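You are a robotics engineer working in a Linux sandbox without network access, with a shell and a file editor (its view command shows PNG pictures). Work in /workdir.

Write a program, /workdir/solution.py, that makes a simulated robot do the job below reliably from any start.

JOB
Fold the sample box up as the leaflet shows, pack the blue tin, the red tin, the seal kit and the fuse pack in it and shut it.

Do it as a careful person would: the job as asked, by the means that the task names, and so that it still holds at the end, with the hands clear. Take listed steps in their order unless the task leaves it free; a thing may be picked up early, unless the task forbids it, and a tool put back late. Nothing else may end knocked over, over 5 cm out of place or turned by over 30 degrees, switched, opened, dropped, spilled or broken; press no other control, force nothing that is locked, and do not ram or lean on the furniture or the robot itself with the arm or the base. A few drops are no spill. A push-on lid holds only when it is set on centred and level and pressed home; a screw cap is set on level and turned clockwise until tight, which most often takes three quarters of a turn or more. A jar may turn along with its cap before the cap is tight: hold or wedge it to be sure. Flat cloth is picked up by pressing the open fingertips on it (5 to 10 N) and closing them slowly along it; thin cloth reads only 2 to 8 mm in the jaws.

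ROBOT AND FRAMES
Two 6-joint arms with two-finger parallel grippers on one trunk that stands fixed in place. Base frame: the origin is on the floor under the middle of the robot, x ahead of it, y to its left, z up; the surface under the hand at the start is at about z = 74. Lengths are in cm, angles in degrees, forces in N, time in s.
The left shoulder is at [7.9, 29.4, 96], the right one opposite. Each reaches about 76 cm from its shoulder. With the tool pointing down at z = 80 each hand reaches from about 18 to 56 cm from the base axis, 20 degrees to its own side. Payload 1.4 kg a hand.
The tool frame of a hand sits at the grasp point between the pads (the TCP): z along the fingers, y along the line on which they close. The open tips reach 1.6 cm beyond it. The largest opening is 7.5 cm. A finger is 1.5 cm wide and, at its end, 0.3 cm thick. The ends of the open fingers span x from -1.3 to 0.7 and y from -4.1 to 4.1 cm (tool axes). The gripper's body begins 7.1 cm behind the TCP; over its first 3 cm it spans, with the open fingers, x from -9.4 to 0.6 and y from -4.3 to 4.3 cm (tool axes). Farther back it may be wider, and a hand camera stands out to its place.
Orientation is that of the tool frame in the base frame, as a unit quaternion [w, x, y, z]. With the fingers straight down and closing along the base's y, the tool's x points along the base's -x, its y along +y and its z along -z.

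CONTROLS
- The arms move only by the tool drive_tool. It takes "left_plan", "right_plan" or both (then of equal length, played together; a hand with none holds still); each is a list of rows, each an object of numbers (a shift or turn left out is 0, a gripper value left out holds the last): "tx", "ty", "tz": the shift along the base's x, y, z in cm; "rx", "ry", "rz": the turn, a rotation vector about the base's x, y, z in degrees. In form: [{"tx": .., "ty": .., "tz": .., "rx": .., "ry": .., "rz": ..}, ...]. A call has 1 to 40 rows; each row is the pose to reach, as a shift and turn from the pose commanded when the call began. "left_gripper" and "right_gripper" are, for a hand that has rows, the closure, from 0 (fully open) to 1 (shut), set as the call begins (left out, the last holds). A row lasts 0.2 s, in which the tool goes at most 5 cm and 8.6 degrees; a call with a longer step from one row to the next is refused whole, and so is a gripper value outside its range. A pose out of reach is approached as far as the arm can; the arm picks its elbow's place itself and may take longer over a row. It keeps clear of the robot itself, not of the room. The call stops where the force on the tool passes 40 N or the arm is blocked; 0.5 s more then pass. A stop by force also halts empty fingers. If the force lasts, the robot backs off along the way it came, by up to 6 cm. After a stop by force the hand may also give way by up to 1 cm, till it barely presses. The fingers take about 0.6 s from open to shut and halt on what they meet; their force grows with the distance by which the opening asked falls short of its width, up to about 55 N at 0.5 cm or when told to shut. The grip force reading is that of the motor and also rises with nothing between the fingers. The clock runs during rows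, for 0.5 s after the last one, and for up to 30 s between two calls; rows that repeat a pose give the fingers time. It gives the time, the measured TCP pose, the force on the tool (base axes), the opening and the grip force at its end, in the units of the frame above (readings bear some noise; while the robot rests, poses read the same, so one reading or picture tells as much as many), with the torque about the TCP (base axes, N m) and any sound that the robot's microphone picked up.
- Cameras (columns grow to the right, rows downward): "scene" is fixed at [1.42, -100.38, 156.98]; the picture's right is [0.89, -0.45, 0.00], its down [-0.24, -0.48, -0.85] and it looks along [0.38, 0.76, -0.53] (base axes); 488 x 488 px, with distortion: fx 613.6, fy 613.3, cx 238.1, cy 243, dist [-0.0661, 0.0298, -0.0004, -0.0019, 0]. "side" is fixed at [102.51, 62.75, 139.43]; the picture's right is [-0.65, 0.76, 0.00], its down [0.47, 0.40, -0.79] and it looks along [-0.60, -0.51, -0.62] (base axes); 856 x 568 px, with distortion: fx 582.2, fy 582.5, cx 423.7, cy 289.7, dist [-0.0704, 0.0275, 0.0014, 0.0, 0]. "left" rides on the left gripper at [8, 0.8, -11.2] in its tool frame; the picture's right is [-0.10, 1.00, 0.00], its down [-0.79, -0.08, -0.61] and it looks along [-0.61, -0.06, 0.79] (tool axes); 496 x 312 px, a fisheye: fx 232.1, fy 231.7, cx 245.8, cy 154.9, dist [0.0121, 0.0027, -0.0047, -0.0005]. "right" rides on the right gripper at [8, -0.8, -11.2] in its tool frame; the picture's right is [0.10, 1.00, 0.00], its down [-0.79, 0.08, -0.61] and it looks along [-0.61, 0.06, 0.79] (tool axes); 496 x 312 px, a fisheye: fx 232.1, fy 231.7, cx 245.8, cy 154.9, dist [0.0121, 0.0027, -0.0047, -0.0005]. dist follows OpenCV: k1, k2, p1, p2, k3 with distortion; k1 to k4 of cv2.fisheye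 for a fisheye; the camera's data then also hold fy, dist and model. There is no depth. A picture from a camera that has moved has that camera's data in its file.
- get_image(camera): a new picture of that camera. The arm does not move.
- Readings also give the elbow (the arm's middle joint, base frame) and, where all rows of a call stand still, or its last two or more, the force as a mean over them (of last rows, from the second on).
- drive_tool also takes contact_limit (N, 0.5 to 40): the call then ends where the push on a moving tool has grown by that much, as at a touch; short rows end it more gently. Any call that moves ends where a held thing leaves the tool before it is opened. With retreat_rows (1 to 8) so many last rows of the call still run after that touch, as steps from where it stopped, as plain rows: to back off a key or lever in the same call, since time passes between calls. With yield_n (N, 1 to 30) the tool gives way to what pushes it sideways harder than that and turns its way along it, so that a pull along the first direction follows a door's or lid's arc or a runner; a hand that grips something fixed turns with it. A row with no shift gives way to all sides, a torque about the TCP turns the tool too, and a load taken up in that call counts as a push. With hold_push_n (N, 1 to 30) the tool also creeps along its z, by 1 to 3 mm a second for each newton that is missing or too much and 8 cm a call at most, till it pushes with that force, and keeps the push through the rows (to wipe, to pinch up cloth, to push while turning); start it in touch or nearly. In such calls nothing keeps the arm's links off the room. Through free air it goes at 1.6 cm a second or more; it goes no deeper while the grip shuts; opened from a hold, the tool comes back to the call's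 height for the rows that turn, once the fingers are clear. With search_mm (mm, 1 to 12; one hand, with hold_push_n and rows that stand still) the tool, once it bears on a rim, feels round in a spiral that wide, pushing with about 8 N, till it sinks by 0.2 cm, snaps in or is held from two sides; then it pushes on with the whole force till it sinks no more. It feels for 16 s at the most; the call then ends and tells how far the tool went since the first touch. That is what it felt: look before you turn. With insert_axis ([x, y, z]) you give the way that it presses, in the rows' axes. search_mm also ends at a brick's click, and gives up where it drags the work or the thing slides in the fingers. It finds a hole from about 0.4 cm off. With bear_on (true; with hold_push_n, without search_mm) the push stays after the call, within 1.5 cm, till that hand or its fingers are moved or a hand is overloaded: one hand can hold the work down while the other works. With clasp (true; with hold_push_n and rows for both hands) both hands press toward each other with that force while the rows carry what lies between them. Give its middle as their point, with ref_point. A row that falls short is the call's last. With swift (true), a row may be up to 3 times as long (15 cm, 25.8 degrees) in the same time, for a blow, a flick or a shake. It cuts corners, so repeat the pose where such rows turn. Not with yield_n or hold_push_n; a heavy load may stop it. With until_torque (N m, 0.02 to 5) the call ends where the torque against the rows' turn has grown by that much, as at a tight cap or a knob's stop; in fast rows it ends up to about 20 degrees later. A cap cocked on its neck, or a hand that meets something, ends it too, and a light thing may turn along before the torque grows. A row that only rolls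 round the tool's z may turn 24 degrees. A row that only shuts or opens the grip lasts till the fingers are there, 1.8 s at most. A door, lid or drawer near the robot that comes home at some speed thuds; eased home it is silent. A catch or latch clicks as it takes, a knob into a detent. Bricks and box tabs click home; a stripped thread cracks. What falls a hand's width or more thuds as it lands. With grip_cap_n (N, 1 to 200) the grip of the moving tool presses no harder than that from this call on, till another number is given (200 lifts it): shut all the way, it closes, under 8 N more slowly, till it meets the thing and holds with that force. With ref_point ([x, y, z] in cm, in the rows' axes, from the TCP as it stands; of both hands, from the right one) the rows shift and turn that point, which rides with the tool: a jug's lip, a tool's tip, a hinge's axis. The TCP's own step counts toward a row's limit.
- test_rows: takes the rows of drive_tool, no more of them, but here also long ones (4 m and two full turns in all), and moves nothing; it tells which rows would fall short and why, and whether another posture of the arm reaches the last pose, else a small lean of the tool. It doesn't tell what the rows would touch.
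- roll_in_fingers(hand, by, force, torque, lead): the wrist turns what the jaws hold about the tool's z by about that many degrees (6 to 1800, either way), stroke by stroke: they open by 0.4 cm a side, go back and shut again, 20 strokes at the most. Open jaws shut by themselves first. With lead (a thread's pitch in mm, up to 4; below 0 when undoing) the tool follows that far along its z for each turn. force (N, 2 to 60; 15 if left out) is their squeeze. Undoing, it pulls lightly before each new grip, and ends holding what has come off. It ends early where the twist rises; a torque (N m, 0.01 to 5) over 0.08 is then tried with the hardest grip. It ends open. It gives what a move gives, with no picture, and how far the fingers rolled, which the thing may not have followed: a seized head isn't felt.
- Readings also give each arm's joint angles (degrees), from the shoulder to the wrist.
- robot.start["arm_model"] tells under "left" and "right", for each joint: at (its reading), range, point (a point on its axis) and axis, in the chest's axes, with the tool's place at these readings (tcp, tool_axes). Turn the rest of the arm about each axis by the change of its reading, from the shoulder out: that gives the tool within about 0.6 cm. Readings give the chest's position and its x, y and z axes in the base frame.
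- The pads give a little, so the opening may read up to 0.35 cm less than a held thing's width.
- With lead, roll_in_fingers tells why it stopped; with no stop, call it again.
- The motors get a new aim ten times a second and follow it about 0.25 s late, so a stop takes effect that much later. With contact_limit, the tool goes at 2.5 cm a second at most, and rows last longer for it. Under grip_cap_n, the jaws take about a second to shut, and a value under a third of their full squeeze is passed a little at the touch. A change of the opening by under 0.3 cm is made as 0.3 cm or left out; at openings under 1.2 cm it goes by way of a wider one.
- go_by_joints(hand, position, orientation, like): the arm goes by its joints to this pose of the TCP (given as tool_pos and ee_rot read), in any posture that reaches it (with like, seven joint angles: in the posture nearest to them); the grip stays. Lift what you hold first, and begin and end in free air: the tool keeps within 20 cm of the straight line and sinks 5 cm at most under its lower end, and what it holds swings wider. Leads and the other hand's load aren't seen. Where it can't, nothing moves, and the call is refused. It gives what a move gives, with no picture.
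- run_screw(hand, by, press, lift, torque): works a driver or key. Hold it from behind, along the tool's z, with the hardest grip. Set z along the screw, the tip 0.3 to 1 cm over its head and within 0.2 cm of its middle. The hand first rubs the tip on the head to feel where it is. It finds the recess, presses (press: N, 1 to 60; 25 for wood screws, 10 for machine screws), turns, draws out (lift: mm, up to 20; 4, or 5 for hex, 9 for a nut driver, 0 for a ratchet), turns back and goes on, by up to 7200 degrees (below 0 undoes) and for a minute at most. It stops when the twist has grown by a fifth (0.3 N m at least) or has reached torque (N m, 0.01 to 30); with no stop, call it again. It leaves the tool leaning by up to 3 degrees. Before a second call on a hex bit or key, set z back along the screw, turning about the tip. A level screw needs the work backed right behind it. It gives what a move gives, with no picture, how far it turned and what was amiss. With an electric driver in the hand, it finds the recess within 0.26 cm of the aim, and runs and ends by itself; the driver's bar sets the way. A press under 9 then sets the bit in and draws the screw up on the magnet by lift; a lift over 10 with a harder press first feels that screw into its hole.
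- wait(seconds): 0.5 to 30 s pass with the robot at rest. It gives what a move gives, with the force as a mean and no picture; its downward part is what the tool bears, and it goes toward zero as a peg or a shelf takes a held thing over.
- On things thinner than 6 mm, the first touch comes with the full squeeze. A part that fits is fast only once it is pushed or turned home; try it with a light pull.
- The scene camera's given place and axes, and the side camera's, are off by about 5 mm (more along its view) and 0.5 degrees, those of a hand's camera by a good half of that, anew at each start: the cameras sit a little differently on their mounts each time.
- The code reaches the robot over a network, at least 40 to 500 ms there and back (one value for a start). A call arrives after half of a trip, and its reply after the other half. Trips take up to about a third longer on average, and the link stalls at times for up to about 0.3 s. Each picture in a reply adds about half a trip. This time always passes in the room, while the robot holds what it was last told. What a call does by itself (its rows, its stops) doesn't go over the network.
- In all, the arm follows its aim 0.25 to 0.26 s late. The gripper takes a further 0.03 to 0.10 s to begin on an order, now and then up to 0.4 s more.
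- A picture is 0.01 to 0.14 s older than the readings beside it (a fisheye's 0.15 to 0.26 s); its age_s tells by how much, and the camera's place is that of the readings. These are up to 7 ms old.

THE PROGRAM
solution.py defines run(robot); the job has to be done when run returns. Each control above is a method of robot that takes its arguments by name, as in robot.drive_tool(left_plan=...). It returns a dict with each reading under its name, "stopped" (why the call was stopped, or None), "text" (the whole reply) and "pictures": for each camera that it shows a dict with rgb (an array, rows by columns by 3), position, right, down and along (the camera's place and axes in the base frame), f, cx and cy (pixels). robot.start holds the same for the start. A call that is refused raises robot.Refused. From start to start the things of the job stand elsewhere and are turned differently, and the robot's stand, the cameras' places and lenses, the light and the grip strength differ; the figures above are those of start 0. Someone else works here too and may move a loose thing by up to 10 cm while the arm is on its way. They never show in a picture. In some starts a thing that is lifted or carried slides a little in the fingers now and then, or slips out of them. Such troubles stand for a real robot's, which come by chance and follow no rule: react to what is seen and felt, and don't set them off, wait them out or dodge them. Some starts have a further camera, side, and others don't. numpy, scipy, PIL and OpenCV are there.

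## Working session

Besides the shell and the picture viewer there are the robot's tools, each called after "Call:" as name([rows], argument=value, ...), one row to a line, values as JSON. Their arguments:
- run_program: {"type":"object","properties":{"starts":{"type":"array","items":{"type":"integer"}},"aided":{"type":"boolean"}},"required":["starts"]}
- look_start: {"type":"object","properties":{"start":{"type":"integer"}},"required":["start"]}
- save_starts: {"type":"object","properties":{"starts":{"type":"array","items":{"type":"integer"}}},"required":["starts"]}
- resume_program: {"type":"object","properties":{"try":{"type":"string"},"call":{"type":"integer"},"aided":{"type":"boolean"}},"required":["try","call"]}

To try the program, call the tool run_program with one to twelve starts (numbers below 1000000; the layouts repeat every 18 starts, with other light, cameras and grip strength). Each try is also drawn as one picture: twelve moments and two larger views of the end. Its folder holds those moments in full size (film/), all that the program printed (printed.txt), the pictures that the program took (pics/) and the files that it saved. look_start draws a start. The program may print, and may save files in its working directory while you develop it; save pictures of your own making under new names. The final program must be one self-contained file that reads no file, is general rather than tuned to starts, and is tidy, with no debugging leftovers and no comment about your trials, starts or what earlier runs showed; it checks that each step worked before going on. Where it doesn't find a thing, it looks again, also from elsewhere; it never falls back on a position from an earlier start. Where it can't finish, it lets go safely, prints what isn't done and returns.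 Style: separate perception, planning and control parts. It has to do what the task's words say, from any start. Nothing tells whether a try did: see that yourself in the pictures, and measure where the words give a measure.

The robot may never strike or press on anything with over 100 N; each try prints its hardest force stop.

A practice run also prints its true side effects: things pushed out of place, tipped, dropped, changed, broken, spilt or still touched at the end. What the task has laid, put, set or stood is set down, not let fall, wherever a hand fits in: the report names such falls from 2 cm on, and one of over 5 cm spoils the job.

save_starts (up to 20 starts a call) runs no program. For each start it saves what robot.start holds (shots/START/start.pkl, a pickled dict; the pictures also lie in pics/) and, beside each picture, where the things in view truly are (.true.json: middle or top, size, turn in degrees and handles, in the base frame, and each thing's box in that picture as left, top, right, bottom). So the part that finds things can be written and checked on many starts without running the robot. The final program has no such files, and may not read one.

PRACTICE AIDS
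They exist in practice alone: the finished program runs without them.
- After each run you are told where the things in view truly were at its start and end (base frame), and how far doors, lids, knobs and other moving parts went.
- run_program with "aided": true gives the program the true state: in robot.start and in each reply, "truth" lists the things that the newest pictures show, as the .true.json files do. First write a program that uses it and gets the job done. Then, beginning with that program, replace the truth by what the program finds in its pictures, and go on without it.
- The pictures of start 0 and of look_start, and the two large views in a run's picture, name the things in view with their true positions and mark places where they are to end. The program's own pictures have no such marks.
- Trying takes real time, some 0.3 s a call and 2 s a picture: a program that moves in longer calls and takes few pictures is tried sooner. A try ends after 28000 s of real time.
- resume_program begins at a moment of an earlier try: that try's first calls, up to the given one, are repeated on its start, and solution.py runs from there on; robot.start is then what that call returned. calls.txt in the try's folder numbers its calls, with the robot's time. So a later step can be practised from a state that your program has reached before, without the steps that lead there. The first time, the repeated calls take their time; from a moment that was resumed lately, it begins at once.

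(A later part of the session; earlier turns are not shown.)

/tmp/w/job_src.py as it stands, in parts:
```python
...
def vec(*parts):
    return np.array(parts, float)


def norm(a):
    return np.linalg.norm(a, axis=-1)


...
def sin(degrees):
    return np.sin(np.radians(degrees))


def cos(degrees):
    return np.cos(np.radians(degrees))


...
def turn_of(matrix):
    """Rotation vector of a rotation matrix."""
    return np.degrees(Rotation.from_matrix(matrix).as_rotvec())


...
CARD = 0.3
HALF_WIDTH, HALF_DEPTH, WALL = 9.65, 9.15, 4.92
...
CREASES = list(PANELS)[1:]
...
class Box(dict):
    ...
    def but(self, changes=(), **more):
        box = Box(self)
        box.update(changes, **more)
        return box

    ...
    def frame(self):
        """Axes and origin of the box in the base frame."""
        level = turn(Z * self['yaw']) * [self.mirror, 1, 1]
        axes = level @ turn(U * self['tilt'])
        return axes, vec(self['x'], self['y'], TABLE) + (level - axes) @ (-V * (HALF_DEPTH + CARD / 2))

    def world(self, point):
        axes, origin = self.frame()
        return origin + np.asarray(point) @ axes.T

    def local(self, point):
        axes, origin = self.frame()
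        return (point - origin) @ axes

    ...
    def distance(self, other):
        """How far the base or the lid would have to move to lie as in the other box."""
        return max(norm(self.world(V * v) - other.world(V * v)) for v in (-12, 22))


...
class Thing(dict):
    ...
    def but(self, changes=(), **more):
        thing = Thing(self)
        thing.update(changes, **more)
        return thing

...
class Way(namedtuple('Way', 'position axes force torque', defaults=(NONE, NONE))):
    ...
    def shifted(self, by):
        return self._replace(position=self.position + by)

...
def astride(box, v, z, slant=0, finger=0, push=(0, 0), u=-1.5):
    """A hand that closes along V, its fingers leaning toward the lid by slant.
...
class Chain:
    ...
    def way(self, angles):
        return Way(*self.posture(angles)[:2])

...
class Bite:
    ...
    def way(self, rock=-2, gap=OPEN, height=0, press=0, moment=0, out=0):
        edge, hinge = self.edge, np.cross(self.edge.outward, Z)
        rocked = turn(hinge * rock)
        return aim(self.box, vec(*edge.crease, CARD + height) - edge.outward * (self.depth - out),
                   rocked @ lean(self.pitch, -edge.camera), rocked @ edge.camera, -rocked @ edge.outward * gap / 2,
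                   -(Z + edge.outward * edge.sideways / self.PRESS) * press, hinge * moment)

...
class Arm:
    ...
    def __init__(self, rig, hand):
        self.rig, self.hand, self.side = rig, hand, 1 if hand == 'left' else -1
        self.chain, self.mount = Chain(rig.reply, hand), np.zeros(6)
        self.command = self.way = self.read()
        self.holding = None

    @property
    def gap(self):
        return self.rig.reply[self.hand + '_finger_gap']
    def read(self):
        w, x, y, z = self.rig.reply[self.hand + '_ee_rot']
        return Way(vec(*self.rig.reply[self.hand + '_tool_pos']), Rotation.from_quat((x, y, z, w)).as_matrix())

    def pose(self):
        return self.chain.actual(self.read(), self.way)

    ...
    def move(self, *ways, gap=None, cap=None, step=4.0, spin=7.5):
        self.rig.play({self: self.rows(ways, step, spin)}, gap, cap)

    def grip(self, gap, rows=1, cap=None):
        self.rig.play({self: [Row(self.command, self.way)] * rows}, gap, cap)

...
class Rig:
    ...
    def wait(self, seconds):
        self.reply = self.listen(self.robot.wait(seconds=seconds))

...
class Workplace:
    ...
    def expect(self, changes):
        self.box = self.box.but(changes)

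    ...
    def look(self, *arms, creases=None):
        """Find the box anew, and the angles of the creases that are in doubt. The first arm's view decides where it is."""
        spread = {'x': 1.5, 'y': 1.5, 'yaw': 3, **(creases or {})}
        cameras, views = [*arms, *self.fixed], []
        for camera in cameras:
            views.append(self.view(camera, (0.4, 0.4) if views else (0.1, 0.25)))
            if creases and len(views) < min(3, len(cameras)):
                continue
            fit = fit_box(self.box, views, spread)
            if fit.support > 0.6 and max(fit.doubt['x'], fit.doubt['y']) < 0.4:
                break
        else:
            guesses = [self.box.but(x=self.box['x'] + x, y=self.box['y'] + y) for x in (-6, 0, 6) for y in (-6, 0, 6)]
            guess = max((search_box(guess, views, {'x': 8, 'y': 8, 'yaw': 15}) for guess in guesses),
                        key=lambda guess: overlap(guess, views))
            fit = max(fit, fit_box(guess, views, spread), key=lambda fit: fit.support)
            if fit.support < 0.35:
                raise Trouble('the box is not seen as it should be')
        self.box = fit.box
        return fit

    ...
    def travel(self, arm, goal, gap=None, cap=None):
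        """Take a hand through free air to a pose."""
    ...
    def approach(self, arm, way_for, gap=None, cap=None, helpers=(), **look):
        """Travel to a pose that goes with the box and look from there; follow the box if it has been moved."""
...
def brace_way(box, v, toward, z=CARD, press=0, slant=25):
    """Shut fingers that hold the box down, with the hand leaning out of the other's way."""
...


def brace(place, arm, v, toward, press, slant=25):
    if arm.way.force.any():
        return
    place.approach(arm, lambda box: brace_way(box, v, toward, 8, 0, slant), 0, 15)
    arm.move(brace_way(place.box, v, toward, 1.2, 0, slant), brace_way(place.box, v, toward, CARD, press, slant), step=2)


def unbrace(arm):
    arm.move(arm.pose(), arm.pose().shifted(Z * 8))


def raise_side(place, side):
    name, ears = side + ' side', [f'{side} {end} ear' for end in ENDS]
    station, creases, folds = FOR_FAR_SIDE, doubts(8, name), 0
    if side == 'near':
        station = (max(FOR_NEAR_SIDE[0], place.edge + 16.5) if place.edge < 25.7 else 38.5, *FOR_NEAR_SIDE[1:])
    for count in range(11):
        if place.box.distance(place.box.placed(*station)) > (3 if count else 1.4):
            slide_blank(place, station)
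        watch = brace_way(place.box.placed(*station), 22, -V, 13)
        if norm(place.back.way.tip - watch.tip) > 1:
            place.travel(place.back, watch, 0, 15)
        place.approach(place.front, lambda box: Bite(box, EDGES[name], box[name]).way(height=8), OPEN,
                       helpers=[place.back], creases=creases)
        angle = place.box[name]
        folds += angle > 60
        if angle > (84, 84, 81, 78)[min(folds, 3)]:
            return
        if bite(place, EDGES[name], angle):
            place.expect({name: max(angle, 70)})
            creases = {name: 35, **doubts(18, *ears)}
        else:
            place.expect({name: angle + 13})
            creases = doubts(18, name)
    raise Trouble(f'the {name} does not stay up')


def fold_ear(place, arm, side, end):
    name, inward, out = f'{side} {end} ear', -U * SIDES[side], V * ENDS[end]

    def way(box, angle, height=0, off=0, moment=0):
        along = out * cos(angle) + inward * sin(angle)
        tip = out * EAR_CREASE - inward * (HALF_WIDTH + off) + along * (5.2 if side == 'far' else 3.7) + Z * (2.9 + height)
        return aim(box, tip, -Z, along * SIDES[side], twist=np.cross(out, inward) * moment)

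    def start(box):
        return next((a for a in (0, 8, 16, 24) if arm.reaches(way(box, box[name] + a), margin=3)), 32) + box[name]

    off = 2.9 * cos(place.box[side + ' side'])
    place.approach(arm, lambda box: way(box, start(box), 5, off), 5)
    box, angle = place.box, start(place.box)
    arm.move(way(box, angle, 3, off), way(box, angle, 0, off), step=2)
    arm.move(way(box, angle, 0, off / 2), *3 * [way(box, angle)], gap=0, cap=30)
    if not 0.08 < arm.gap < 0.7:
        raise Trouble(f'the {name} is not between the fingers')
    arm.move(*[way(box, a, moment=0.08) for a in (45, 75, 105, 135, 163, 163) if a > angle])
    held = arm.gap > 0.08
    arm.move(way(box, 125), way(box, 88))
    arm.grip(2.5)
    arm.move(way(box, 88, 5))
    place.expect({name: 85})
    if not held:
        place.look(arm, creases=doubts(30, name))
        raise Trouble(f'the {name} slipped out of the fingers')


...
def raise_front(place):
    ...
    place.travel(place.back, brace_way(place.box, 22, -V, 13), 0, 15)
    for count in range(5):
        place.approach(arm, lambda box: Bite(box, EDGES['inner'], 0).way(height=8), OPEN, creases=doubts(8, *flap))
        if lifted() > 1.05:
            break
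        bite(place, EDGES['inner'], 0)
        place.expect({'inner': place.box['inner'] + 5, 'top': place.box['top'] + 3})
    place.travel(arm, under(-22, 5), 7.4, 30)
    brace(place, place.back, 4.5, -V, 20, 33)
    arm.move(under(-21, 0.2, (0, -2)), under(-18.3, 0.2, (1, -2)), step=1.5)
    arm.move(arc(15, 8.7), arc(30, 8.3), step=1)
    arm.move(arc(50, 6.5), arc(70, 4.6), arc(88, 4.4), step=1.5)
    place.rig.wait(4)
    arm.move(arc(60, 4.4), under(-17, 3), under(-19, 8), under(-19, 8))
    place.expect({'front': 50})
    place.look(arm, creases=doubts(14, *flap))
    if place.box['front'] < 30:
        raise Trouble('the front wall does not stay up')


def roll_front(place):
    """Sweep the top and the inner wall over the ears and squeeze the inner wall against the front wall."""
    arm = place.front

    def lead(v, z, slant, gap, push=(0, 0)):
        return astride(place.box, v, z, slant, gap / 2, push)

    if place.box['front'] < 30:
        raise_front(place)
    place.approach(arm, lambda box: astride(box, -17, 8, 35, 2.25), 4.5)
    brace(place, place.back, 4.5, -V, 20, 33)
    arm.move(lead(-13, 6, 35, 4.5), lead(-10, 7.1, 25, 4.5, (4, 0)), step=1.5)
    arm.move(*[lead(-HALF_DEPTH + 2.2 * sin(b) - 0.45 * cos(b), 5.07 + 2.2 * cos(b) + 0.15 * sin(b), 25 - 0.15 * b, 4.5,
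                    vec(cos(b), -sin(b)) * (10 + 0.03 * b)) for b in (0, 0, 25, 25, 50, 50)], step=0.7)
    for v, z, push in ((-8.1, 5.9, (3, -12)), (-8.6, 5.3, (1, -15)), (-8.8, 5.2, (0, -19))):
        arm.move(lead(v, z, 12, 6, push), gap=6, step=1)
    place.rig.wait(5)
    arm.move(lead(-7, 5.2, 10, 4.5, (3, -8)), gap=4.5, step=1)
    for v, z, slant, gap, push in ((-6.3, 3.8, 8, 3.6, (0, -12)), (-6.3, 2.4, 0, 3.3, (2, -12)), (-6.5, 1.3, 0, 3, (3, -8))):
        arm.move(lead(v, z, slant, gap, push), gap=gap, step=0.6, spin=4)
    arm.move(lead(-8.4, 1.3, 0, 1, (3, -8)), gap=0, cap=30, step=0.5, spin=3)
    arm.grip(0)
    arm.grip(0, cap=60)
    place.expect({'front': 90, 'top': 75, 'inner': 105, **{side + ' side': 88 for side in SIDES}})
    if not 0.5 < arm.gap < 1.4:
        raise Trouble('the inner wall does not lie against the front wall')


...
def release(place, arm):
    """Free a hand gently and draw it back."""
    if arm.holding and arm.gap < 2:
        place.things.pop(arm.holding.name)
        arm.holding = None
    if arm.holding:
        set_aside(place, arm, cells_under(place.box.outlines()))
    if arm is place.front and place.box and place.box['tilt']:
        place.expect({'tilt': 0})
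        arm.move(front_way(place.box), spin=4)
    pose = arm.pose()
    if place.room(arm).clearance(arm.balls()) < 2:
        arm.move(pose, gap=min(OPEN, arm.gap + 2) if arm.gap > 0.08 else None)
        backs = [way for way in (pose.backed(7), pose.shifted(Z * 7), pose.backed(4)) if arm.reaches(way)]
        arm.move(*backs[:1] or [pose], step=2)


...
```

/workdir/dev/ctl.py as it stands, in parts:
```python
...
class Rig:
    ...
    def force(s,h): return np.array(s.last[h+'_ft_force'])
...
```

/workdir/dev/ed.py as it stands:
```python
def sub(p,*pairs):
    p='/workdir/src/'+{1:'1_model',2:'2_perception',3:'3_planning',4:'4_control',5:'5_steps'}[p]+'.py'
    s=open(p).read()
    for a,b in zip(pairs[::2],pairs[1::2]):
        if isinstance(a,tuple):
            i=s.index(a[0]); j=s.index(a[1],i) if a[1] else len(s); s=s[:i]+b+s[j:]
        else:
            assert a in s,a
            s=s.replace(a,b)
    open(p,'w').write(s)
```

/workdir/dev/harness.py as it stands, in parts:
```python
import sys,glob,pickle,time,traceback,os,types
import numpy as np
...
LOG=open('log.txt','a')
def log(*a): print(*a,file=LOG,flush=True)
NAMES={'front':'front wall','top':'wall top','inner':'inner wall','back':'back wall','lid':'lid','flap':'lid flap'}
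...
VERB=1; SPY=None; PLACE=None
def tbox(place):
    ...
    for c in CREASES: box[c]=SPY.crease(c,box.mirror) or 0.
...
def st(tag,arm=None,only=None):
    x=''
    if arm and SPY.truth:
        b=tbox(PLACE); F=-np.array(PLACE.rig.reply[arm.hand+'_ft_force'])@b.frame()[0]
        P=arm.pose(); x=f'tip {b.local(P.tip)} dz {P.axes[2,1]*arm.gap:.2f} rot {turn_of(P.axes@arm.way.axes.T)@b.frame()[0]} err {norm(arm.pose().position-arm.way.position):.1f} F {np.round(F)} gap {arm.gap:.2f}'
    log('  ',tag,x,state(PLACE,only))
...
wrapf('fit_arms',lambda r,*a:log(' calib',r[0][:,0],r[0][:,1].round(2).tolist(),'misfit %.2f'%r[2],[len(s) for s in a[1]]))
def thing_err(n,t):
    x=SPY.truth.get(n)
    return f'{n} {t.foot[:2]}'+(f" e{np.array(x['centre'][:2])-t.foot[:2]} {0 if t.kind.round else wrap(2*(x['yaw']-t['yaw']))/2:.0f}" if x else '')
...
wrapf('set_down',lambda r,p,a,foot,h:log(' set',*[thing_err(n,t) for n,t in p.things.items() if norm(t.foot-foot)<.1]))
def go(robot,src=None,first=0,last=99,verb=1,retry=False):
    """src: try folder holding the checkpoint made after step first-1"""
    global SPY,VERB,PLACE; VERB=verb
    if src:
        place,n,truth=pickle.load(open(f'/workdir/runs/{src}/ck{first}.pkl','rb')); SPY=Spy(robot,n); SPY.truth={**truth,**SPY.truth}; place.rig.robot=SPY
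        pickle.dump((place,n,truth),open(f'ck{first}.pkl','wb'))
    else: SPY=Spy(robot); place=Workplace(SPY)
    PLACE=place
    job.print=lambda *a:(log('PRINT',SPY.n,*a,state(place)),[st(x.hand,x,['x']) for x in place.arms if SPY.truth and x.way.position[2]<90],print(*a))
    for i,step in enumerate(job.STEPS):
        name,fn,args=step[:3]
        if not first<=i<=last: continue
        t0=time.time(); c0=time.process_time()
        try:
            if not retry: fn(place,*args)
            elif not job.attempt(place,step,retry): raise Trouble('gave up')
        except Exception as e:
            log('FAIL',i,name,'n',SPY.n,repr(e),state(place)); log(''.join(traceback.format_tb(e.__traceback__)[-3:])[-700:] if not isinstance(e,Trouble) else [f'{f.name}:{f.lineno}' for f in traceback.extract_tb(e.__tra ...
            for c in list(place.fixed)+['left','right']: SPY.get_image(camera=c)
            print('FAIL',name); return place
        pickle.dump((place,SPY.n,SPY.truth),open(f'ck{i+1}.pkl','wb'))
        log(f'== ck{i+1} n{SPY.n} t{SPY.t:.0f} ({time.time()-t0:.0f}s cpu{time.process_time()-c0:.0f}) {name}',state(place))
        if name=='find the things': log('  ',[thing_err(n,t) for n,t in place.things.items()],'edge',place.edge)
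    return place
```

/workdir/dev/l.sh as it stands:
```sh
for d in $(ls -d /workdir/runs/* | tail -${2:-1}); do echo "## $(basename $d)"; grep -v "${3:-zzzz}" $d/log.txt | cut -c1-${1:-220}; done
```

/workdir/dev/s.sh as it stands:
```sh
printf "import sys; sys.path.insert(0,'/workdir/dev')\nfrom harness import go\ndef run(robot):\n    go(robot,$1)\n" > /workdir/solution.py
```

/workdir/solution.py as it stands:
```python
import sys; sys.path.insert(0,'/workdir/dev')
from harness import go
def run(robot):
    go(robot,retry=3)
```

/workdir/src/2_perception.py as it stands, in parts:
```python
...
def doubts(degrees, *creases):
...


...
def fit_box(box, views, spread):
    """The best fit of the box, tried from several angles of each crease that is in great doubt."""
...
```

```bash
cd /workdir && cat > /tmp/e.py <<'EOF'
import sys,re; sys.path.insert(0,'/workdir/dev')
p='/workdir/src/5_steps.py'; s=open(p).read()
s=re.sub(r"; st\([^\n]*?\]\)\n","\n",s)
s=re.sub(r"st\(f?'[^\n]*?\]\); ","",s)
open(p,'w').write(s)
print([l for l in s.split('\n') if re.search(r'\bst\(',l)])
p='/workdir/dev/harness.py'; s=open(p).read()
s=s.replace("def thing_err(","""TRACE=()
ONLY={'bite':['far side','near side','top','inner'],'roll_front':['front','top','inner'],'raise_front':['front','top','inner'],'click_home':['front','top','inner'],'crease_over':['back','lid','flap','far wing','near wing']}
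def traced(name):
    f=getattr(Rig,name)
    def g(s,*a,**k):
        try: return f(s,*a,**k)
        finally:
            fr=[x for x in traceback.extract_stack() if x.filename=='job_src.py' and x.name not in('move','grip','play','both')][-1]
            if SPY.truth and (fr.name in TRACE or name=='wait' and fr.name in('bite','crease_over')):
                arm=list(a[0])[0] if name=='play' else s.last
                st(f'{SPY.n} L{fr.lineno}',arm,ONLY.get(fr.name) or ([c for c in CREASES if 'ear' in c.split() or 'side' in c] if 'ear' in fr.name else ['back','lid','flap']))
            if name=='play': s.last=list(a[0])[0]
    setattr(Rig,name,g)
traced('play'); traced('wait')
def thing_err(""")
s=s.replace("verb=1,retry=False):","verb=1,retry=False,trace=(),pre=None):").replace("global SPY,VERB,PLACE; VERB=verb","global SPY,VERB,PLACE,TRACE; VERB=verb; TRACE=trace")
s=s.replace("    PLACE=place\n","    PLACE=place\n    if pre: exec(pre,globals(),{'place':place})\n")
s=s.replace("""x=f'tip {b.local(P.tip)} dz {P.axes[2,1]*arm.gap:.2f} rot {turn_of(P.axes@arm.way.axes.T)@b.frame()[0]} err {norm(arm.pose().position-arm.way.position):.1f} F {np.round(F)} gap {arm.gap:.2f}'""",
"""x=f'{arm.hand[0]} {b.local(P.tip)} d{(P.tip-arm.way.tip)@b.frame()[0]} r{norm(turn_of(P.axes@arm.way.axes.T)):.0f} F{np.int32(np.round(F))} g{arm.gap:.2f}'""")
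s=s.replace("def log(*a): print(*a,file=LOG,flush=True)","def log(*a): print(re.sub(r'\\[ ','[',re.sub(r'\\.(?=[ \\]])','',re.sub(' +',' ',' '.join(map(str,a))))),file=LOG,flush=True)").replace("import sys,glob","import re,sys,glob")
open(p,'w').write(s)
EOF
python3 /tmp/e.py; sh dev/s.sh "'082_start2',8,8,trace=['roll_front']"; cat solution.py; python3 -c "
import sys; sys.path.insert(0,'dev'); import os; os.chdir('/tmp/w'); sys.path.insert(0,'/workdir/dev'); import harness"
```

```text
[]
import sys; sys.path.insert(0,'/workdir/dev')
from harness import go
def run(robot):
    go(robot,'082_start2',8,8,trace=['roll_front'])
```

Call:
resume_program(try="082_start2", call=328, aided=true)

```text
start 2: the program ran to its end; ended at 567 s after 19 calls; force stops 0; side effects: sample box is still touched; sample box front is still touched; sample box inner is still touched; picture: runs/083_start2/film.png
truly, at the start (base frame, cm): sample box middle [44.0, -8.6, 74.1], turned -5.0 degrees; blue tin middle [42.9, -35.8, 74.9], turned 127.0 degrees; sample box inside top [44.0, -8.4, 74.3], turned -5.0 degrees; red tin middle [52.6, -48.8, 74.9], turned -90.0 degrees; seal kit middle [70.3, 23.3, 74.9], turned 12.0 degrees; fuse pack middle [45.9, 37.9, 74.9], turned 54.0 degrees; sample box left front ear middle [31.0, -19.3, 74.1], turned to -0.0 degrees (shut 90.0, open 0.0); sample box front wall middle [43.0, -20.2, 74.1], turned to -0.0 degrees (shut 90.0, open 0.0); sample box wall top middle [42.8, -22.9, 74.1], turned to -0.0 degrees (shut 90.0, open 0.0); sample box inner wall middle [42.6, -25.7, 74.1], turned to 0.0 degrees (shut 90.0, open 0.0); sample box left side middle [31.9, -7.6, 74.1], turned to 0.0 degrees (shut 90.0, open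 0.0); sample box right front ear middle [55.1, -21.3, 74.1], turned to -0.0 degrees (shut 90.0, open 0.0); sample box left back ear middle [32.9, 4.0, 74.1], turned to 0.0 degrees (shut 90.0, open 0.0); sample box right side middle [56.1, -9.6, 74.1], turned to 0.0 degrees (shut 90.0, open 0.0); sample box back wall middle [45.0, 3.0, 74.1], turned to -0.0 degrees (shut 90.0, open 0.0); sample box lid flap middle [46.8, 24.7, 74.1], turned to 0.0 degrees (shut 90.0, open 0.0)
truly, at the end (base frame, cm): sample box middle [35.3, -3.5, 74.1], turned -5.0 degrees; blue tin middle [42.9, -35.8, 74.9], turned 127.0 degrees; sample box inside top [35.3, -3.3, 74.3], turned -5.0 degrees; red tin middle [52.6, -48.8, 74.9], turned -90.0 degrees; seal kit middle [70.3, 23.3, 74.9], turned 12.0 degrees; fuse pack middle [48.1, 38.7, 74.9], turned 54.0 degrees; sample box front wall middle [34.4, -12.6, 76.6], turned to 90.6 degrees (shut 90.0, open 0.0); sample box inner wall middle [34.5, -11.7, 77.2], turned to 128.5 degrees (shut 90.0, open 0.0); sample box wall top middle [34.5, -12.4, 79.3], turned to 40.2 degrees (shut 90.0, open 0.0); sample box back wall middle [36.4, 8.1, 74.1], turned to 0.0 degrees (shut 90.0, open 0.0); sample box left front ear middle [27.8, -11.7, 76.6], turned to 90.0 degrees (shut 90.0, open 0.0); sample box right front ear middle [41.1, -12.9, 76.6], turned to 90.0 degrees (shut 90.0, open 0.0); sample box left back ear middle [29.2, 6.2, 76.6], turned to 83.7 degrees (shut 90.0, open 0.0); sample box right back ear middle [43.0, 4.9, 76.6], turned to 83.6 degrees (shut 90.0, open 0.0); sample box left side middle [25.7, -2.6, 76.6], turned to 90.1 degrees (shut 90.0, open 0.0); sample box right side middle [44.9, -4.4, 76.6], turned to 90.1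 degrees (shut 90.0, open 0.0)
truly, parts that move: sample box left front ear turns from 90 (shut) to 0 (open) degrees: -0 at the start, -35.3 to 162.4 on the way, 90 at the end; sample box front wall turns from 90 (shut) to 0 (open) degrees: -0 at the start, -0.7 to 90.7 on the way, 90.6 at the end; sample box wall top turns from 90 (shut) to 0 (open) degrees: -0 at the start, -0.2 to 40.2 on the way, 40.2 at the end; sample box inner wall turns from 90 (shut) to 0 (open) degrees: 0 at the start, 0 to 134.1 on the way, 128.5 at the end; sample box left side turns from 90 (shut) to 0 (open) degrees: 0 at the start, 0 to 150.4 on the way, 90.1 at the end; sample box right front ear turns from 90 (shut) to 0 (open) degrees: -0 at the start, -42.2 to 159.9 on the way, 90 at the end; sample box left back ear turns from 90 (shut) to 0 (open) degrees: 0 at the start, -35.8 to 161.6 on the way, 83.7 at the end; sample box right side turns from 90 (shut) to 0 (open) degrees: 0 at the start, 0 to 150.4 on the way, 90.1 at the end
FAIL roll the front wall over
```

```bash
cd /workdir; sh dev/l.sh 170
```

```text
## 083_start2
 331 L1648 r [-2 -12.1 6.3] d[0 0.9 0.2] r2 F[-3 2 3] g4.49 (35.3,-3.5,-5) front 84 top 6 inner 15
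 332 L1649 r [-1.6 -8.4 6.5] d[0.4 2.4 0.5] r6 F[3 2 -5] g4.51 (35.3,-3.5,-5) front 90 top 24 inner 39
 333 L1652 r [-1.5 -10.8 4.7] d[0.5 1.2 -0.5] r3 F[2 -1 -6] g6.05 (35.3,-3.5,-5) front 70 top 26 inner 87
 334 L1652 r [-1.4 -10.8 4.6] d[0.6 1.7 -0 ] r3 F[-2 -6 -10] g6.07 (35.3,-3.5,-5) front 70 top 24 inner 90
 335 L1652 r [-1.4 -10.8 4.5] d[0.6 1.9 -0.1] r4 F[1 -6 -13] g6.10 (35.3,-3.5,-5) front 70 top 23 inner 92
 336 L1653 r [-1.4 -10.8 4.4] d[0.6 1.9 -0.2] r3 F[1 -6 -12] g6.07 (35.3,-3.5,-5) front 70 top 22 inner 96
 337 L1654 r [-1.6 -9.5 4.3] d[0.3 0.6 -0.5] r2 F[-1 1 -3] g4.49 (35.3,-3.5,-5) front 76 top 22 inner 100
 338 L1656 r [-1.5 -9.2 2.7] d[0.4 -0.1 -0.8] r1 F[-1 0 -8] g3.68 (35.3,-3.5,-5) front 88 top 22 inner 124
 339 L1656 r [-1.6 -8.1 0.9] d[0.3 0.8 -1.5] r2 F[-4 -3 0] g3.29 (35.3,-3.5,-5) front 88 top 19 inner 124
 340 L1656 r [-1.7 -8.3 0.5] d[0.3 0.7 -0.8] r2 F[3 2 -4] g2.83 (35.3,-3.5,-5) front 90 top 17 inner 133
 341 L1657 r [-1.6 -8.7 0.4] d[0.4 1.1 -0.9] r2 F[-4 -5 -1] g2.16 (35.3,-3.5,-5) front 90 top 26 inner 134
 342 L1658 r [-1.6 -8.8 0.4] d[0.4 1 -0.9] r2 F[0 -1 0] g1.96 (35.3,-3.5,-5) front 90 top 32 inner 131
 343 L1659 r [-1.6 -8.9 0.4] d[0.4 1 -0.9] r2 F[0 0 -1] g1.75 (35.3,-3.5,-5) front 91 top 36 inner 130
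FAIL 8 roll the front wall over n 343 Trouble('the inner wall does not lie against the front wall') (35.3,-3.5,-5) front 91 top 36 inner 130 fs 90 ffe 90 fbe 84 ns 90 nfe
['roll_front:1662']
```

```bash
cd /workdir && grep -H "== ck8" runs/*/log.txt | cut -c1-150; ls runs/07[1-5]*/ck8.pkl
```

```text
runs/075_start6/log.txt:== ck8 n313 t590 (52s cpu1) raise the front wall (35.8,-3.1,-4) front 50 top 5 inner 9 fs 85 ffe 84 fbe 84 ns 87 nfe 85 nbe 84
runs/082_start2/log.txt:== ck8 n328 t538 (89s cpu3) raise the front wall (35.3,-3.5,-5) front 50 top 6 inner 15 fs 86 ffe 84 fbe 84 ns 87 nfe 87 nbe 8
runs/075_start6/ck8.pkl
```

```bash
cd /workdir && sh dev/s.sh "'075_start6',8,8,trace=['roll_front']"
```

```text
(no output)
```

Call:
resume_program(try="075_start6", call=313, aided=true)

```text
start 6: the program ran to its end; ended at 623 s after 19 calls; force stops 0; side effects: sample box is still touched; sample box front is still touched; sample box inner is still touched; picture: runs/084_start6/film.png
truly, at the start (base frame, cm): sample box middle [39.1, -6.4, 74.1], turned 10.0 degrees; blue tin middle [49.8, -34.0, 74.9], turned -15.0 degrees; sample box inside top [39.0, -6.2, 74.3], turned 10.0 degrees; red tin middle [41.3, -41.3, 74.9], turned -170.0 degrees; seal kit middle [56.4, 25.5, 74.9], turned 14.0 degrees; fuse pack middle [43.1, 35.6, 74.9], turned 116.0 degrees; sample box inner wall middle [41.9, -23.3, 74.1], turned to 0.0 degrees (shut 90.0, open 0.0); sample box back wall middle [37.1, 5.1, 74.1], turned to -0.0 degrees (shut 90.0, open 0.0); sample box lid middle [35.3, 16.0, 74.1], turned to 0.0 degrees (shut 90.0, open 0.0); sample box wall top middle [41.4, -20.6, 74.1], turned to -0.0 degrees (shut 90.0, open 0.0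); sample box left lid wing middle [24.3, 14.5, 74.1], turned to 0.0 degrees (shut 90.0, open 0.0); sample box front wall middle [41.0, -17.9, 74.1], turned to -0.0 degrees (shut 90.0, open 0.0); sample box left back ear middle [25.2, 3.0, 74.1], turned to 0.0 degrees (shut 90.0, open 0.0); sample box left front ear middle [29.1, -20.0, 74.1], turned to -0.0 degrees (shut 90.0, open 0.0); sample box right lid wing middle [46.2, 18.2, 74.1], turned to 0.0 degrees (shut 90.0, open 0.0); sample box lid flap middle [33.5, 26.5, 74.1], turned to 0.0 degrees (shut 90.0, open 0.0)
truly, at the end (base frame, cm): sample box middle [35.8, -3.1, 74.1], turned -4.0 degrees; blue tin middle [49.8, -34.0, 74.9], turned -15.0 degrees; sample box inside top [35.8, -3.0, 74.3], turned -4.0 degrees; red tin middle [41.3, -41.3, 74.9], turned -170.0 degrees; seal kit middle [49.8, 46.3, 74.9], turned 40.0 degrees; fuse pack middle [35.7, 42.0, 74.9], turned 129.0 degrees; sample box wall top middle [35.1, -12.0, 79.0], turned to 94.6 degrees (shut 90.0, open 0.0); sample box inner wall middle [35.2, -10.8, 76.8], turned to 65.7 degrees (shut 90.0, open 0.0); sample box front wall middle [35.1, -12.3, 76.6], turned to 88.8 degrees (shut 90.0, open 0.0); sample box back wall middle [36.6, 8.5, 74.1], turned to 0.0 degrees (shut 90.0, open 0.0); sample box left front ear middle [28.5, -11.5, 76.6], turned to 89.6 degrees (shut 90.0, open 0.0); sample box left back ear middle [29.5, 6.4, 76.6], turned to 84.4 degrees (shut 90.0, open 0.0); sample box right back ear middle [43.3, 5.5, 76.6], turned to 84.1 degrees (shut 90.0, open 0.0); sample box left side middle [26.2, -2.5, 76.6], turned to 90.7 degrees (shut 90.0, open 0.0); sample box right side middle [45.4, -3.8, 76.6], turned to 90.2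 degrees (shut 90.0, open 0.0); sample box lid middle [37.3, 19.5, 74.1], turned to -0.0 degrees (shut 90.0, open 0.0)
truly, parts that move: sample box inner wall turns from 90 (shut) to 0 (open) degrees: 0 at the start, -0.1 to 65.7 on the way, 65.7 at the end; sample box back wall turns from 90 (shut) to 0 (open) degrees: -0 at the start, -1.5 to 0.2 on the way, 0 at the end; sample box lid turns from 90 (shut) to 0 (open) degrees: 0 at the start, -0.1 to 1.2 on the way, -0 at the end; sample box wall top turns from 90 (shut) to 0 (open) degrees: -0 at the start, -0.2 to 96.1 on the way, 94.6 at the end; sample box left lid wing turns from 90 (shut) to 0 (open) degrees: 0 at the start, 0 to 0.1 on the way, 0.1 at the end; sample box front wall turns from 90 (shut) to 0 (open) degrees: -0 at the start, -1 to 90.8 on the way, 88.8 at the end; sample box left back ear turns from 90 (shut) to 0 (open) degrees: 0 at the start, -13.7 to 161 on the way, 84.4 at the end; sample box left front ear turns from 90 (shut) to 0 (open) degrees: -0 at the start, -13.4 to 161.6 on the way, 89.6 at the end
FAIL roll the front wall over
```

```bash
cd /workdir; sh dev/l.sh 170
```

```text
## 084_start6
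 look 315 v1 s0.64 e(0.3,1.5,1) at(35.8,-3.1,-4)
 316 L1648 r [-2.1 -12.7 6.2] d[-0.1 0.8 0.1] r3 F[4 4 1] g4.49 (35.8,-3.1,-4) front 81 top 5 inner 9
 317 L1649 r [-1.7 -8.9 6.6] d[0.3 2.4 0.7] r6 F[1 2 -6] g4.51 (35.8,-3.1,-4) front 91 top 33 inner 23
 318 L1652 r [-1.4 -11 5.2] d[0.6 1.5 -0.1] r4 F[0 -1 -8] g6.05 (35.8,-3.1,-4) front 79 top 67 inner 23
 319 L1652 r [-1.3 -11.2 4.8] d[0.7 1.8 0.1] r3 F[-1 -6 -12] g6.07 (35.8,-3.1,-4) front 76 top 76 inner 24
 320 L1652 r [-1.3 -11.5 4.4] d[0.7 1.6 -0.1] r3 F[0 -6 -16] g6.09 (35.8,-3.1,-4) front 71 top 87 inner 24
 321 L1653 r [-1.3 -11.6 4.4] d[0.7 1.6 -0.1] r3 F[0 -6 -16] g6.09 (35.8,-3.1,-4) front 71 top 87 inner 24
 322 L1654 r [-1.5 -10 4.7] d[0.4 0.7 -0.1] r2 F[2 3 -5] g4.41 (35.8,-3.1,-4) front 78 top 89 inner 18
 323 L1656 r [-1.5 -9.6 4.7] d[0.5 -0.1 1.1] r1 F[1 3 -18] g3.61 (35.8,-3.1,-4) front 76 top 87 inner 24
 324 L1656 r [-1.5 -9.1 4.4] d[0.4 0.3 2 ] r2 F[1 7 -22] g3.28 (35.8,-3.1,-4) front 82 top 82 inner 36
 325 L1656 r [-1.6 -8.9 4.3] d[0.4 0.5 3 ] r2 F[4 7 -24] g2.94 (35.8,-3.1,-4) front 82 top 82 inner 38
 326 L1657 r [-1.6 -9 4.2] d[0.4 1.3 2.9] r3 F[0 4 -22] g2.48 (35.8,-3.1,-4) front 84 top 73 inner 53
 327 L1658 r [-1.5 -8.9 2.7] d[0.5 1.4 1.4] r4 F[1 2 -16] g1.70 (35.8,-3.1,-4) front 89 top 96 inner 63
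 328 L1659 r [-1.5 -9 2.7] d[0.5 1.4 1.4] r4 F[0 4 -14] g1.68 (35.8,-3.1,-4) front 89 top 96 inner 64
FAIL 8 roll the front wall over n 328 Trouble('the inner wall does not lie against the front wall') (35.8,-3.1,-4) front 89 top 96 inner 64 fs 90 ffe 90 fbe 84 ns 91 nfe 
['roll_front:1662']
```

```bash
cd /workdir && cat > /tmp/e.py <<'EOF'
import sys; sys.path.insert(0,'/workdir/dev')
from ed import sub
sub(4,"        self.holding = None\n\n    @property\n    def gap","        self.holding, self.bracing = None, False\n\n    @property\n    def gap",
"        spread = {'x': 1.5, 'y': 1.5, 'yaw': 3, **(creases or {})}\n",
"        slack = 0.08 if any(arm.bracing for arm in self.arms) else 1.5\n        spread = {'x': slack, 'y': slack, 'yaw': 2 * slack, **(creases or {})}\n",
"fit = max(fit, fit_box(guess, views, spread), key","fit = max(fit, fit_box(guess, views, {**spread, 'x': 1.5, 'y': 1.5, 'yaw': 3}), key")
sub(5,("def brace(place","def raise_side"),'''def brace(place, arm, v, toward, press, slant=25):
    if arm.bracing:
        return
    before = place.box
    place.approach(arm, lambda box: brace_way(box, v, toward, 8, 0, slant), 0, 15)
    if place.box.distance(before) < 1.3:
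        place.box = before
    arm.move(brace_way(place.box, v, toward, 1.2, 0, slant), brace_way(place.box, v, toward, CARD, press, slant), step=2)
    arm.bracing = True


def unbrace(arm):
    arm.bracing = False
    arm.move(arm.pose(), arm.pose().shifted(Z * 8))


''',
"    place.approach(arm, lambda box: way(box, start(box), 5, off), 5)\n","    place.approach(arm, lambda box: way(box, start(box), 5, off), 5, creases=doubts(10, name))\n",
"    pose = arm.pose()\n    if place.room","    pose, arm.bracing = arm.pose(), False\n    if place.room",
("    place.approach(arm, lambda box: astride(box, -17, 8, 35, 2.25), 4.5)","    place.expect({'front': 90, 'top': 75"),
'''    brace(place, place.back, 4.5, -V, 20, 33)
    place.travel(arm, lead(-15, 8.5, 35, 4.5), 4.5)
    arm.move(lead(-13, 6, 35, 4.5), lead(-10, 6.7, 28, 4.5, (3, 0)), step=1.5)
    for b in (0, 15, 30, 45, 60, 75, 90):
        arm.move(lead(-HALF_DEPTH + 1.6 * sin(b) - 0.45 * cos(b), 5.07 + 1.6 * cos(b) + 0.15 * sin(b), 28 - 0.2 * b, 4.5,
                      vec(cos(b), -sin(b)) * min(13, 2 + 0.2 * b) + (2, 0)), step=0.5)
    arm.move(lead(-7.6, 5.1, 10, 4.5, (2, -17)))
    place.rig.wait(3)
    for v, z, slant, gap, push in ((-6.6, 5, 10, 4.5, (4, -6)), (-6, 4, 8, 4.5, (2, -7)), (-6, 2.6, 4, 4.2, (0, -7)), (-6.3, 1.1, 0, 3.6, (0, -7))):
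        arm.move(lead(v, z, slant, gap, push), gap=gap, step=0.6, spin=4)
    arm.move(lead(-8.4, 1.1, 0, 1, (0, -3)), gap=0, cap=30, step=0.5, spin=3)
    arm.grip(0)
    arm.grip(0, cap=60)
''')
EOF
python3 /tmp/e.py
python3 - <<'EOF'
s=open('/workdir/dev/harness.py').read()
s=s.replace("    PLACE=place\n","    PLACE=place\n    for a in place.arms:\n        if not hasattr(a,'bracing'): a.bracing=bool(a is place.back and a.way.force.any())\n")
s=s.replace("def go(robot,","def fix(place,u=.3,v=.4):\n    t=tbox(place); p=t.world(vec(-u,-v,0)); place.box=place.box.but(x=p[0],y=p[1])\ndef go(robot,")
open('/workdir/dev/harness.py','w').write(s)
EOF
sh dev/s.sh "'082_start2',8,9,trace=['roll_front','click_home'],pre='fix(place)'"
```

```text
(no output)
```

Call:
resume_program(try="082_start2", call=328, aided=true)

```text
start 2: the program ran to its end; ended at 582 s after 27 calls; force stops 0; side effects: none; picture: runs/085_start2/film.png
truly, at the start (base frame, cm): sample box middle [44.0, -8.6, 74.1], turned -5.0 degrees; blue tin middle [42.9, -35.8, 74.9], turned 127.0 degrees; sample box inside top [44.0, -8.4, 74.3], turned -5.0 degrees; red tin middle [52.6, -48.8, 74.9], turned -90.0 degrees; seal kit middle [70.3, 23.3, 74.9], turned 12.0 degrees; fuse pack middle [45.9, 37.9, 74.9], turned 54.0 degrees; sample box left front ear middle [31.0, -19.3, 74.1], turned to -0.0 degrees (shut 90.0, open 0.0); sample box front wall middle [43.0, -20.2, 74.1], turned to -0.0 degrees (shut 90.0, open 0.0); sample box wall top middle [42.8, -22.9, 74.1], turned to -0.0 degrees (shut 90.0, open 0.0); sample box inner wall middle [42.6, -25.7, 74.1], turned to 0.0 degrees (shut 90.0, open 0.0); sample box left side middle [31.9, -7.6, 74.1], turned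 to 0.0 degrees (shut 90.0, open 0.0); sample box right front ear middle [55.1, -21.3, 74.1], turned to -0.0 degrees (shut 90.0, open 0.0); sample box left back ear middle [32.9, 4.0, 74.1], turned to 0.0 degrees (shut 90.0, open 0.0); sample box right side middle [56.1, -9.6, 74.1], turned to 0.0 degrees (shut 90.0, open 0.0); sample box back wall middle [45.0, 3.0, 74.1], turned to -0.0 degrees (shut 90.0, open 0.0); sample box lid flap middle [46.8, 24.7, 74.1], turned to 0.0 degrees (shut 90.0, open 0.0)
truly, at the end (base frame, cm): sample box middle [35.3, -3.5, 74.2], turned -5.0 degrees; blue tin middle [42.9, -35.8, 74.9], turned 127.0 degrees; sample box inside top [35.3, -3.4, 74.3], turned -5.0 degrees; red tin middle [52.6, -48.8, 74.9], turned -90.0 degrees; seal kit middle [70.3, 23.3, 74.9], turned 12.0 degrees; fuse pack middle [48.1, 38.7, 74.9], turned 54.0 degrees; sample box wall top middle [34.5, -12.3, 79.1], turned to 79.7 degrees (shut 90.0, open 0.0); sample box inner wall middle [34.5, -12.0, 76.8], turned to 99.4 degrees (shut 90.0, open 0.0); sample box front wall middle [34.4, -12.7, 76.6], turned to 89.5 degrees (shut 90.0, open 0.0); sample box left front ear middle [27.8, -11.7, 76.6], turned to 89.6 degrees (shut 90.0, open 0.0); sample box left back ear middle [29.2, 6.2, 76.6], turned to 83.7 degrees (shut 90.0, open 0.0); sample box right front ear middle [41.2, -13.0, 76.6], turned to 89.6 degrees (shut 90.0, open 0.0); sample box right back ear middle [43.0, 4.9, 76.6], turned to 83.5 degrees (shut 90.0, open 0.0); sample box back wall middle [36.4, 8.0, 74.2], turned to 0.0 degrees (shut 90.0, open 0.0); sample box left side middle [25.7, -2.6, 76.6], turned to 89.7 degrees (shut 90.0, open 0.0); sample box right side middle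 [44.9, -4.4, 76.6], turned to 90.2 degrees (shut 90.0, open 0.0)
truly, parts that move: sample box left front ear turns from 90 (shut) to 0 (open) degrees: -0 at the start, -0 to 114.1 on the way, 89.6 at the end; sample box front wall turns from 90 (shut) to 0 (open) degrees: -0 at the start, -0 to 91.5 on the way, 89.5 at the end; sample box wall top turns from 90 (shut) to 0 (open) degrees: -0 at the start, -0 to 97.7 on the way, 79.7 at the end; sample box inner wall turns from 90 (shut) to 0 (open) degrees: 0 at the start, 0 to 110.5 on the way, 99.4 at the end; sample box left side turns from 90 (shut) to 0 (open) degrees: 0 at the start, 0 to 90.4 on the way, 89.7 at the end; sample box right front ear turns from 90 (shut) to 0 (open) degrees: -0 at the start, -0 to 103.5 on the way, 89.6 at the end; sample box left back ear turns from 90 (shut) to 0 (open) degrees: 0 at the start, 0 to 83.7 on the way, 83.7 at the end; sample box right side turns from 90 (shut) to 0 (open) degrees: 0 at the start, 0 to 90.4 on the way, 90.2 at the end
```

```bash
cd /workdir; sh dev/l.sh 170 | sed -E 's/\([-0-9.,]+\) front/front/'
```

```text
## 085_start2
 330 L1654 r [-2 -11.9 5.7] d[-0 0.4 0 ] r2 F[2 2 1] g4.49 front 86 top 6 inner 15
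 331 L1656 r [-2 -11.3 5.9] d[-0 0.6 0.2] r2 F[1 1 1] g4.49 front 90 top 6 inner 15
 332 L1656 r [-2 -10.9 5.9] d[-0 0.7 0.2] r2 F[6 7 -1] g4.46 front 91 top 13 inner 22
 333 L1656 r [-2 -10.5 5.9] d[-0.1 0.7 0.2] r2 F[0 7 -2] g4.46 front 91 top 18 inner 27
 334 L1656 r [-2 -10.1 5.6] d[-0.1 0.7 0.1] r2 F[2 8 -5] g4.46 front 92 top 32 inner 29
 335 L1656 r [-2 -9.8 5.2] d[-0.1 0.7 -0.2] r2 F[2 5 -7] g4.49 front 91 top 52 inner 29
 336 L1656 r [-1.9 -9.8 5 ] d[0 0.5 -0.1] r1 F[2 5 -10] g4.49 front 91 top 61 inner 28
 337 L1656 r [-1.8 -9.8 5 ] d[0.1 0.4 0.2] r1 F[1 2 -12] g4.51 front 91 top 62 inner 28
 338 L1658 r [-1.9 -9.8 5 ] d[0.1 0.4 0.3] r1 F[-2 1 -17] g4.53 front 91 top 64 inner 28
 339 L1659 r [-1.9 -9.7 4.8] d[0.1 0.4 0.1] r1 F[0 2 -15] g4.53 front 91 top 68 inner 28
 340 L1661 r [-1.9 -8.6 4.8] d[0 0.6 0.2] r1 F[3 5 -4] g4.49 front 91 top 71 inner 24
 341 L1661 r [-1.8 -8.3 3.7] d[0.1 0.3 -0 ] r1 F[2 2 -6] g4.51 front 91 top 81 inner 34
 342 L1661 r [-1.7 -8.1 2.2] d[0.2 0.4 -0.2] r1 F[1 1 -6] g4.21 front 91 top 98 inner 35
 343 L1661 r [-1.8 -7.9 0.6] d[0.1 0.6 -0.5] r1 F[4 2 -2] g3.75 front 90 top 98 inner 46
 344 L1662 r [-1.8 -8.7 0.5] d[0.1 0.6 -0.6] r1 F[2 2 1] g2.28 front 89 top 88 inner 76
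 345 L1663 r [-1.8 -9 0.5] d[0.1 0.3 -0.6] r0 F[-3 -2 2] g1.40 front 89 top 71 inner 102
 346 L1664 r [-1.8 -9.2 0.5] d[0.1 0 -0.6] r0 F[-1 -1 2] g0.85 front 90 top 70 inner 110
== ck9 n346 t565 (29s cpu0) roll the front wall over front 90 top 70 inner 110 fs 90 ffe 90 fbe 84 ns 90 nfe 90 nbe 84
 347 L1684 r [-1.8 -9.2 0.5] d[-0 -0 -0] r0 F[0 0 1] g1.84 front 90 top 70 inner 109
 348 L1685 r [-2.1 -9.4 1.6] d[-0.2 -0.2 -0.3] r1 F[0 0 3] g1.84 front 90 top 70 inner 109
 349 L1686 r [-1.9 -9.3 1.8] d[-0 -0 -0.1] r0 F[1 0 0] g0.87 front 90 top 70 inner 110
 350 L1687 r [-2.1 -9.5 1.3] d[-0.1 -0.2 -0 ] r1 F[-1 -17 -26] g0.90 front 90 top 76 inner 105
 TEXT 351 576.5 ['heard: click, click']
 351 L1690 r [-2.1 -9.4 1.3] d[-0.1 -0.2 -0 ] r1 F[-1 -15 -26] g0.90 front 90 top 80 inner 100
 352 L1691 r [-1.9 -9.3 1.6] d[0 -0.1 0.2] r1 F[-5 -4 -4] g0.90 front 90 top 80 inner 100
 353 L1692 r [-2.2 -9.4 1.5] d[-0.3 -0.1 -0.2] r0 F[-1 -1 2] g2.19 front 90 top 80 inner 99
 354 L1693 r [-2.2 -9.4 7.8] d[-0.3 -0.2 -0.2] r1 F[3 0 3] g2.19 front 90 top 80 inner 99
== ck10 n355 t582 (23s cpu0) lock the tabs front 90 top 80 inner 99 fs 90 ffe 90 fbe 84 ns 90 nfe 90 nbe 84
```

```bash
cd /workdir && sh dev/s.sh "'075_start6',8,9,trace=['roll_front'],pre='fix(place,v=.85)'"
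```

```text
(no output)
```

Call:
resume_program(try="075_start6", call=313, aided=true)

```text
start 6: the program ran to its end; ended at 622 s after 22 calls; force stops 0; side effects: sample box is still touched; sample box inner is still touched; picture: runs/086_start6/film.png
truly, at the start (base frame, cm): sample box middle [39.1, -6.4, 74.1], turned 10.0 degrees; blue tin middle [49.8, -34.0, 74.9], turned -15.0 degrees; sample box inside top [39.0, -6.2, 74.3], turned 10.0 degrees; red tin middle [41.3, -41.3, 74.9], turned -170.0 degrees; seal kit middle [56.4, 25.5, 74.9], turned 14.0 degrees; fuse pack middle [43.1, 35.6, 74.9], turned 116.0 degrees; sample box inner wall middle [41.9, -23.3, 74.1], turned to 0.0 degrees (shut 90.0, open 0.0); sample box back wall middle [37.1, 5.1, 74.1], turned to -0.0 degrees (shut 90.0, open 0.0); sample box lid middle [35.3, 16.0, 74.1], turned to 0.0 degrees (shut 90.0, open 0.0); sample box wall top middle [41.4, -20.6, 74.1], turned to -0.0 degrees (shut 90.0, open 0.0); sample box left lid wing middle [24.3, 14.5, 74.1], turned to 0.0 degrees (shut 90.0, open 0.0); sample box front wall middle [41.0, -17.9, 74.1], turned to -0.0 degrees (shut 90.0, open 0.0); sample box left back ear middle [25.2, 3.0, 74.1], turned to 0.0 degrees (shut 90.0, open 0.0); sample box left front ear middle [29.1, -20.0, 74.1], turned to -0.0 degrees (shut 90.0, open 0.0); sample box right lid wing middle [46.2, 18.2, 74.1], turned to 0.0 degrees (shut 90.0, open 0.0); sample box lid flap middle [33.5, 26.5, 74.1], turned to 0.0 degrees (shut 90.0, open 0.0)
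truly, at the end (base frame, cm): sample box middle [35.8, -3.1, 74.1], turned -4.0 degrees; blue tin middle [49.8, -34.0, 74.9], turned -15.0 degrees; sample box inside top [35.8, -2.9, 74.3], turned -4.0 degrees; red tin middle [41.3, -41.3, 74.9], turned -170.0 degrees; seal kit middle [49.8, 46.3, 74.9], turned 40.0 degrees; fuse pack middle [35.7, 42.0, 74.9], turned 129.0 degrees; sample box wall top middle [35.2, -11.7, 79.1], turned to 74.1 degrees (shut 90.0, open 0.0); sample box inner wall middle [35.4, -9.0, 79.4], turned to 9.7 degrees (shut 90.0, open 0.0); sample box front wall middle [35.1, -12.1, 76.6], turned to 92.3 degrees (shut 90.0, open 0.0); sample box back wall middle [36.6, 8.5, 74.1], turned to 0.0 degrees (shut 90.0, open 0.0); sample box left back ear middle [29.3, 6.5, 76.8], turned to 84.4 degrees (shut 90.0, open 0.0); sample box left front ear middle [27.9, -9.8, 76.8], turned to 121.9 degrees (shut 90.0, open 0.0); sample box right back ear middle [43.5, 5.5, 76.8], turned to 84.1 degrees (shut 90.0, open 0.0); sample box right front ear middle [42.7, -10.9, 76.8], turned to 121.7 degrees (shut 90.0, open 0.0); sample box left side middle [25.9, -2.4, 76.6], turned to 84.5 degrees (shut 90.0, open 0.0); sample box right side middle [45.6, -3.8, 76.6], turned to 84.6 degrees (shut 90.0, open 0.0)
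truly, parts that move: sample box inner wall turns from 90 (shut) to 0 (open) degrees: 0 at the start, 0 to 18.5 on the way, 9.7 at the end; sample box back wall turns from 90 (shut) to 0 (open) degrees: -0 at the start, -0 to -0 on the way, 0 at the end; sample box lid turns from 90 (shut) to 0 (open) degrees: 0 at the start, 0 to 0 on the way, 0 at the end; sample box wall top turns from 90 (shut) to 0 (open) degrees: -0 at the start, -0 to 74.1 on the way, 74.1 at the end; sample box left lid wing turns from 90 (shut) to 0 (open) degrees: 0 at the start, 0 to 0 on the way, 0 at the end; sample box front wall turns from 90 (shut) to 0 (open) degrees: -0 at the start, -0 to 93.8 on the way, 92.3 at the end; sample box left back ear turns from 90 (shut) to 0 (open) degrees: 0 at the start, 0 to 84.4 on the way, 84.4 at the end; sample box left front ear turns from 90 (shut) to 0 (open) degrees: -0 at the start, -0 to 122.7 on the way, 121.9 at the end
FAIL roll the front wall over
```

```bash
cd /workdir && sh dev/s.sh "'082_start2',8,9,trace=['roll_front'],pre='fix(place,v=-.1)'"
```

```text
(no output)
```

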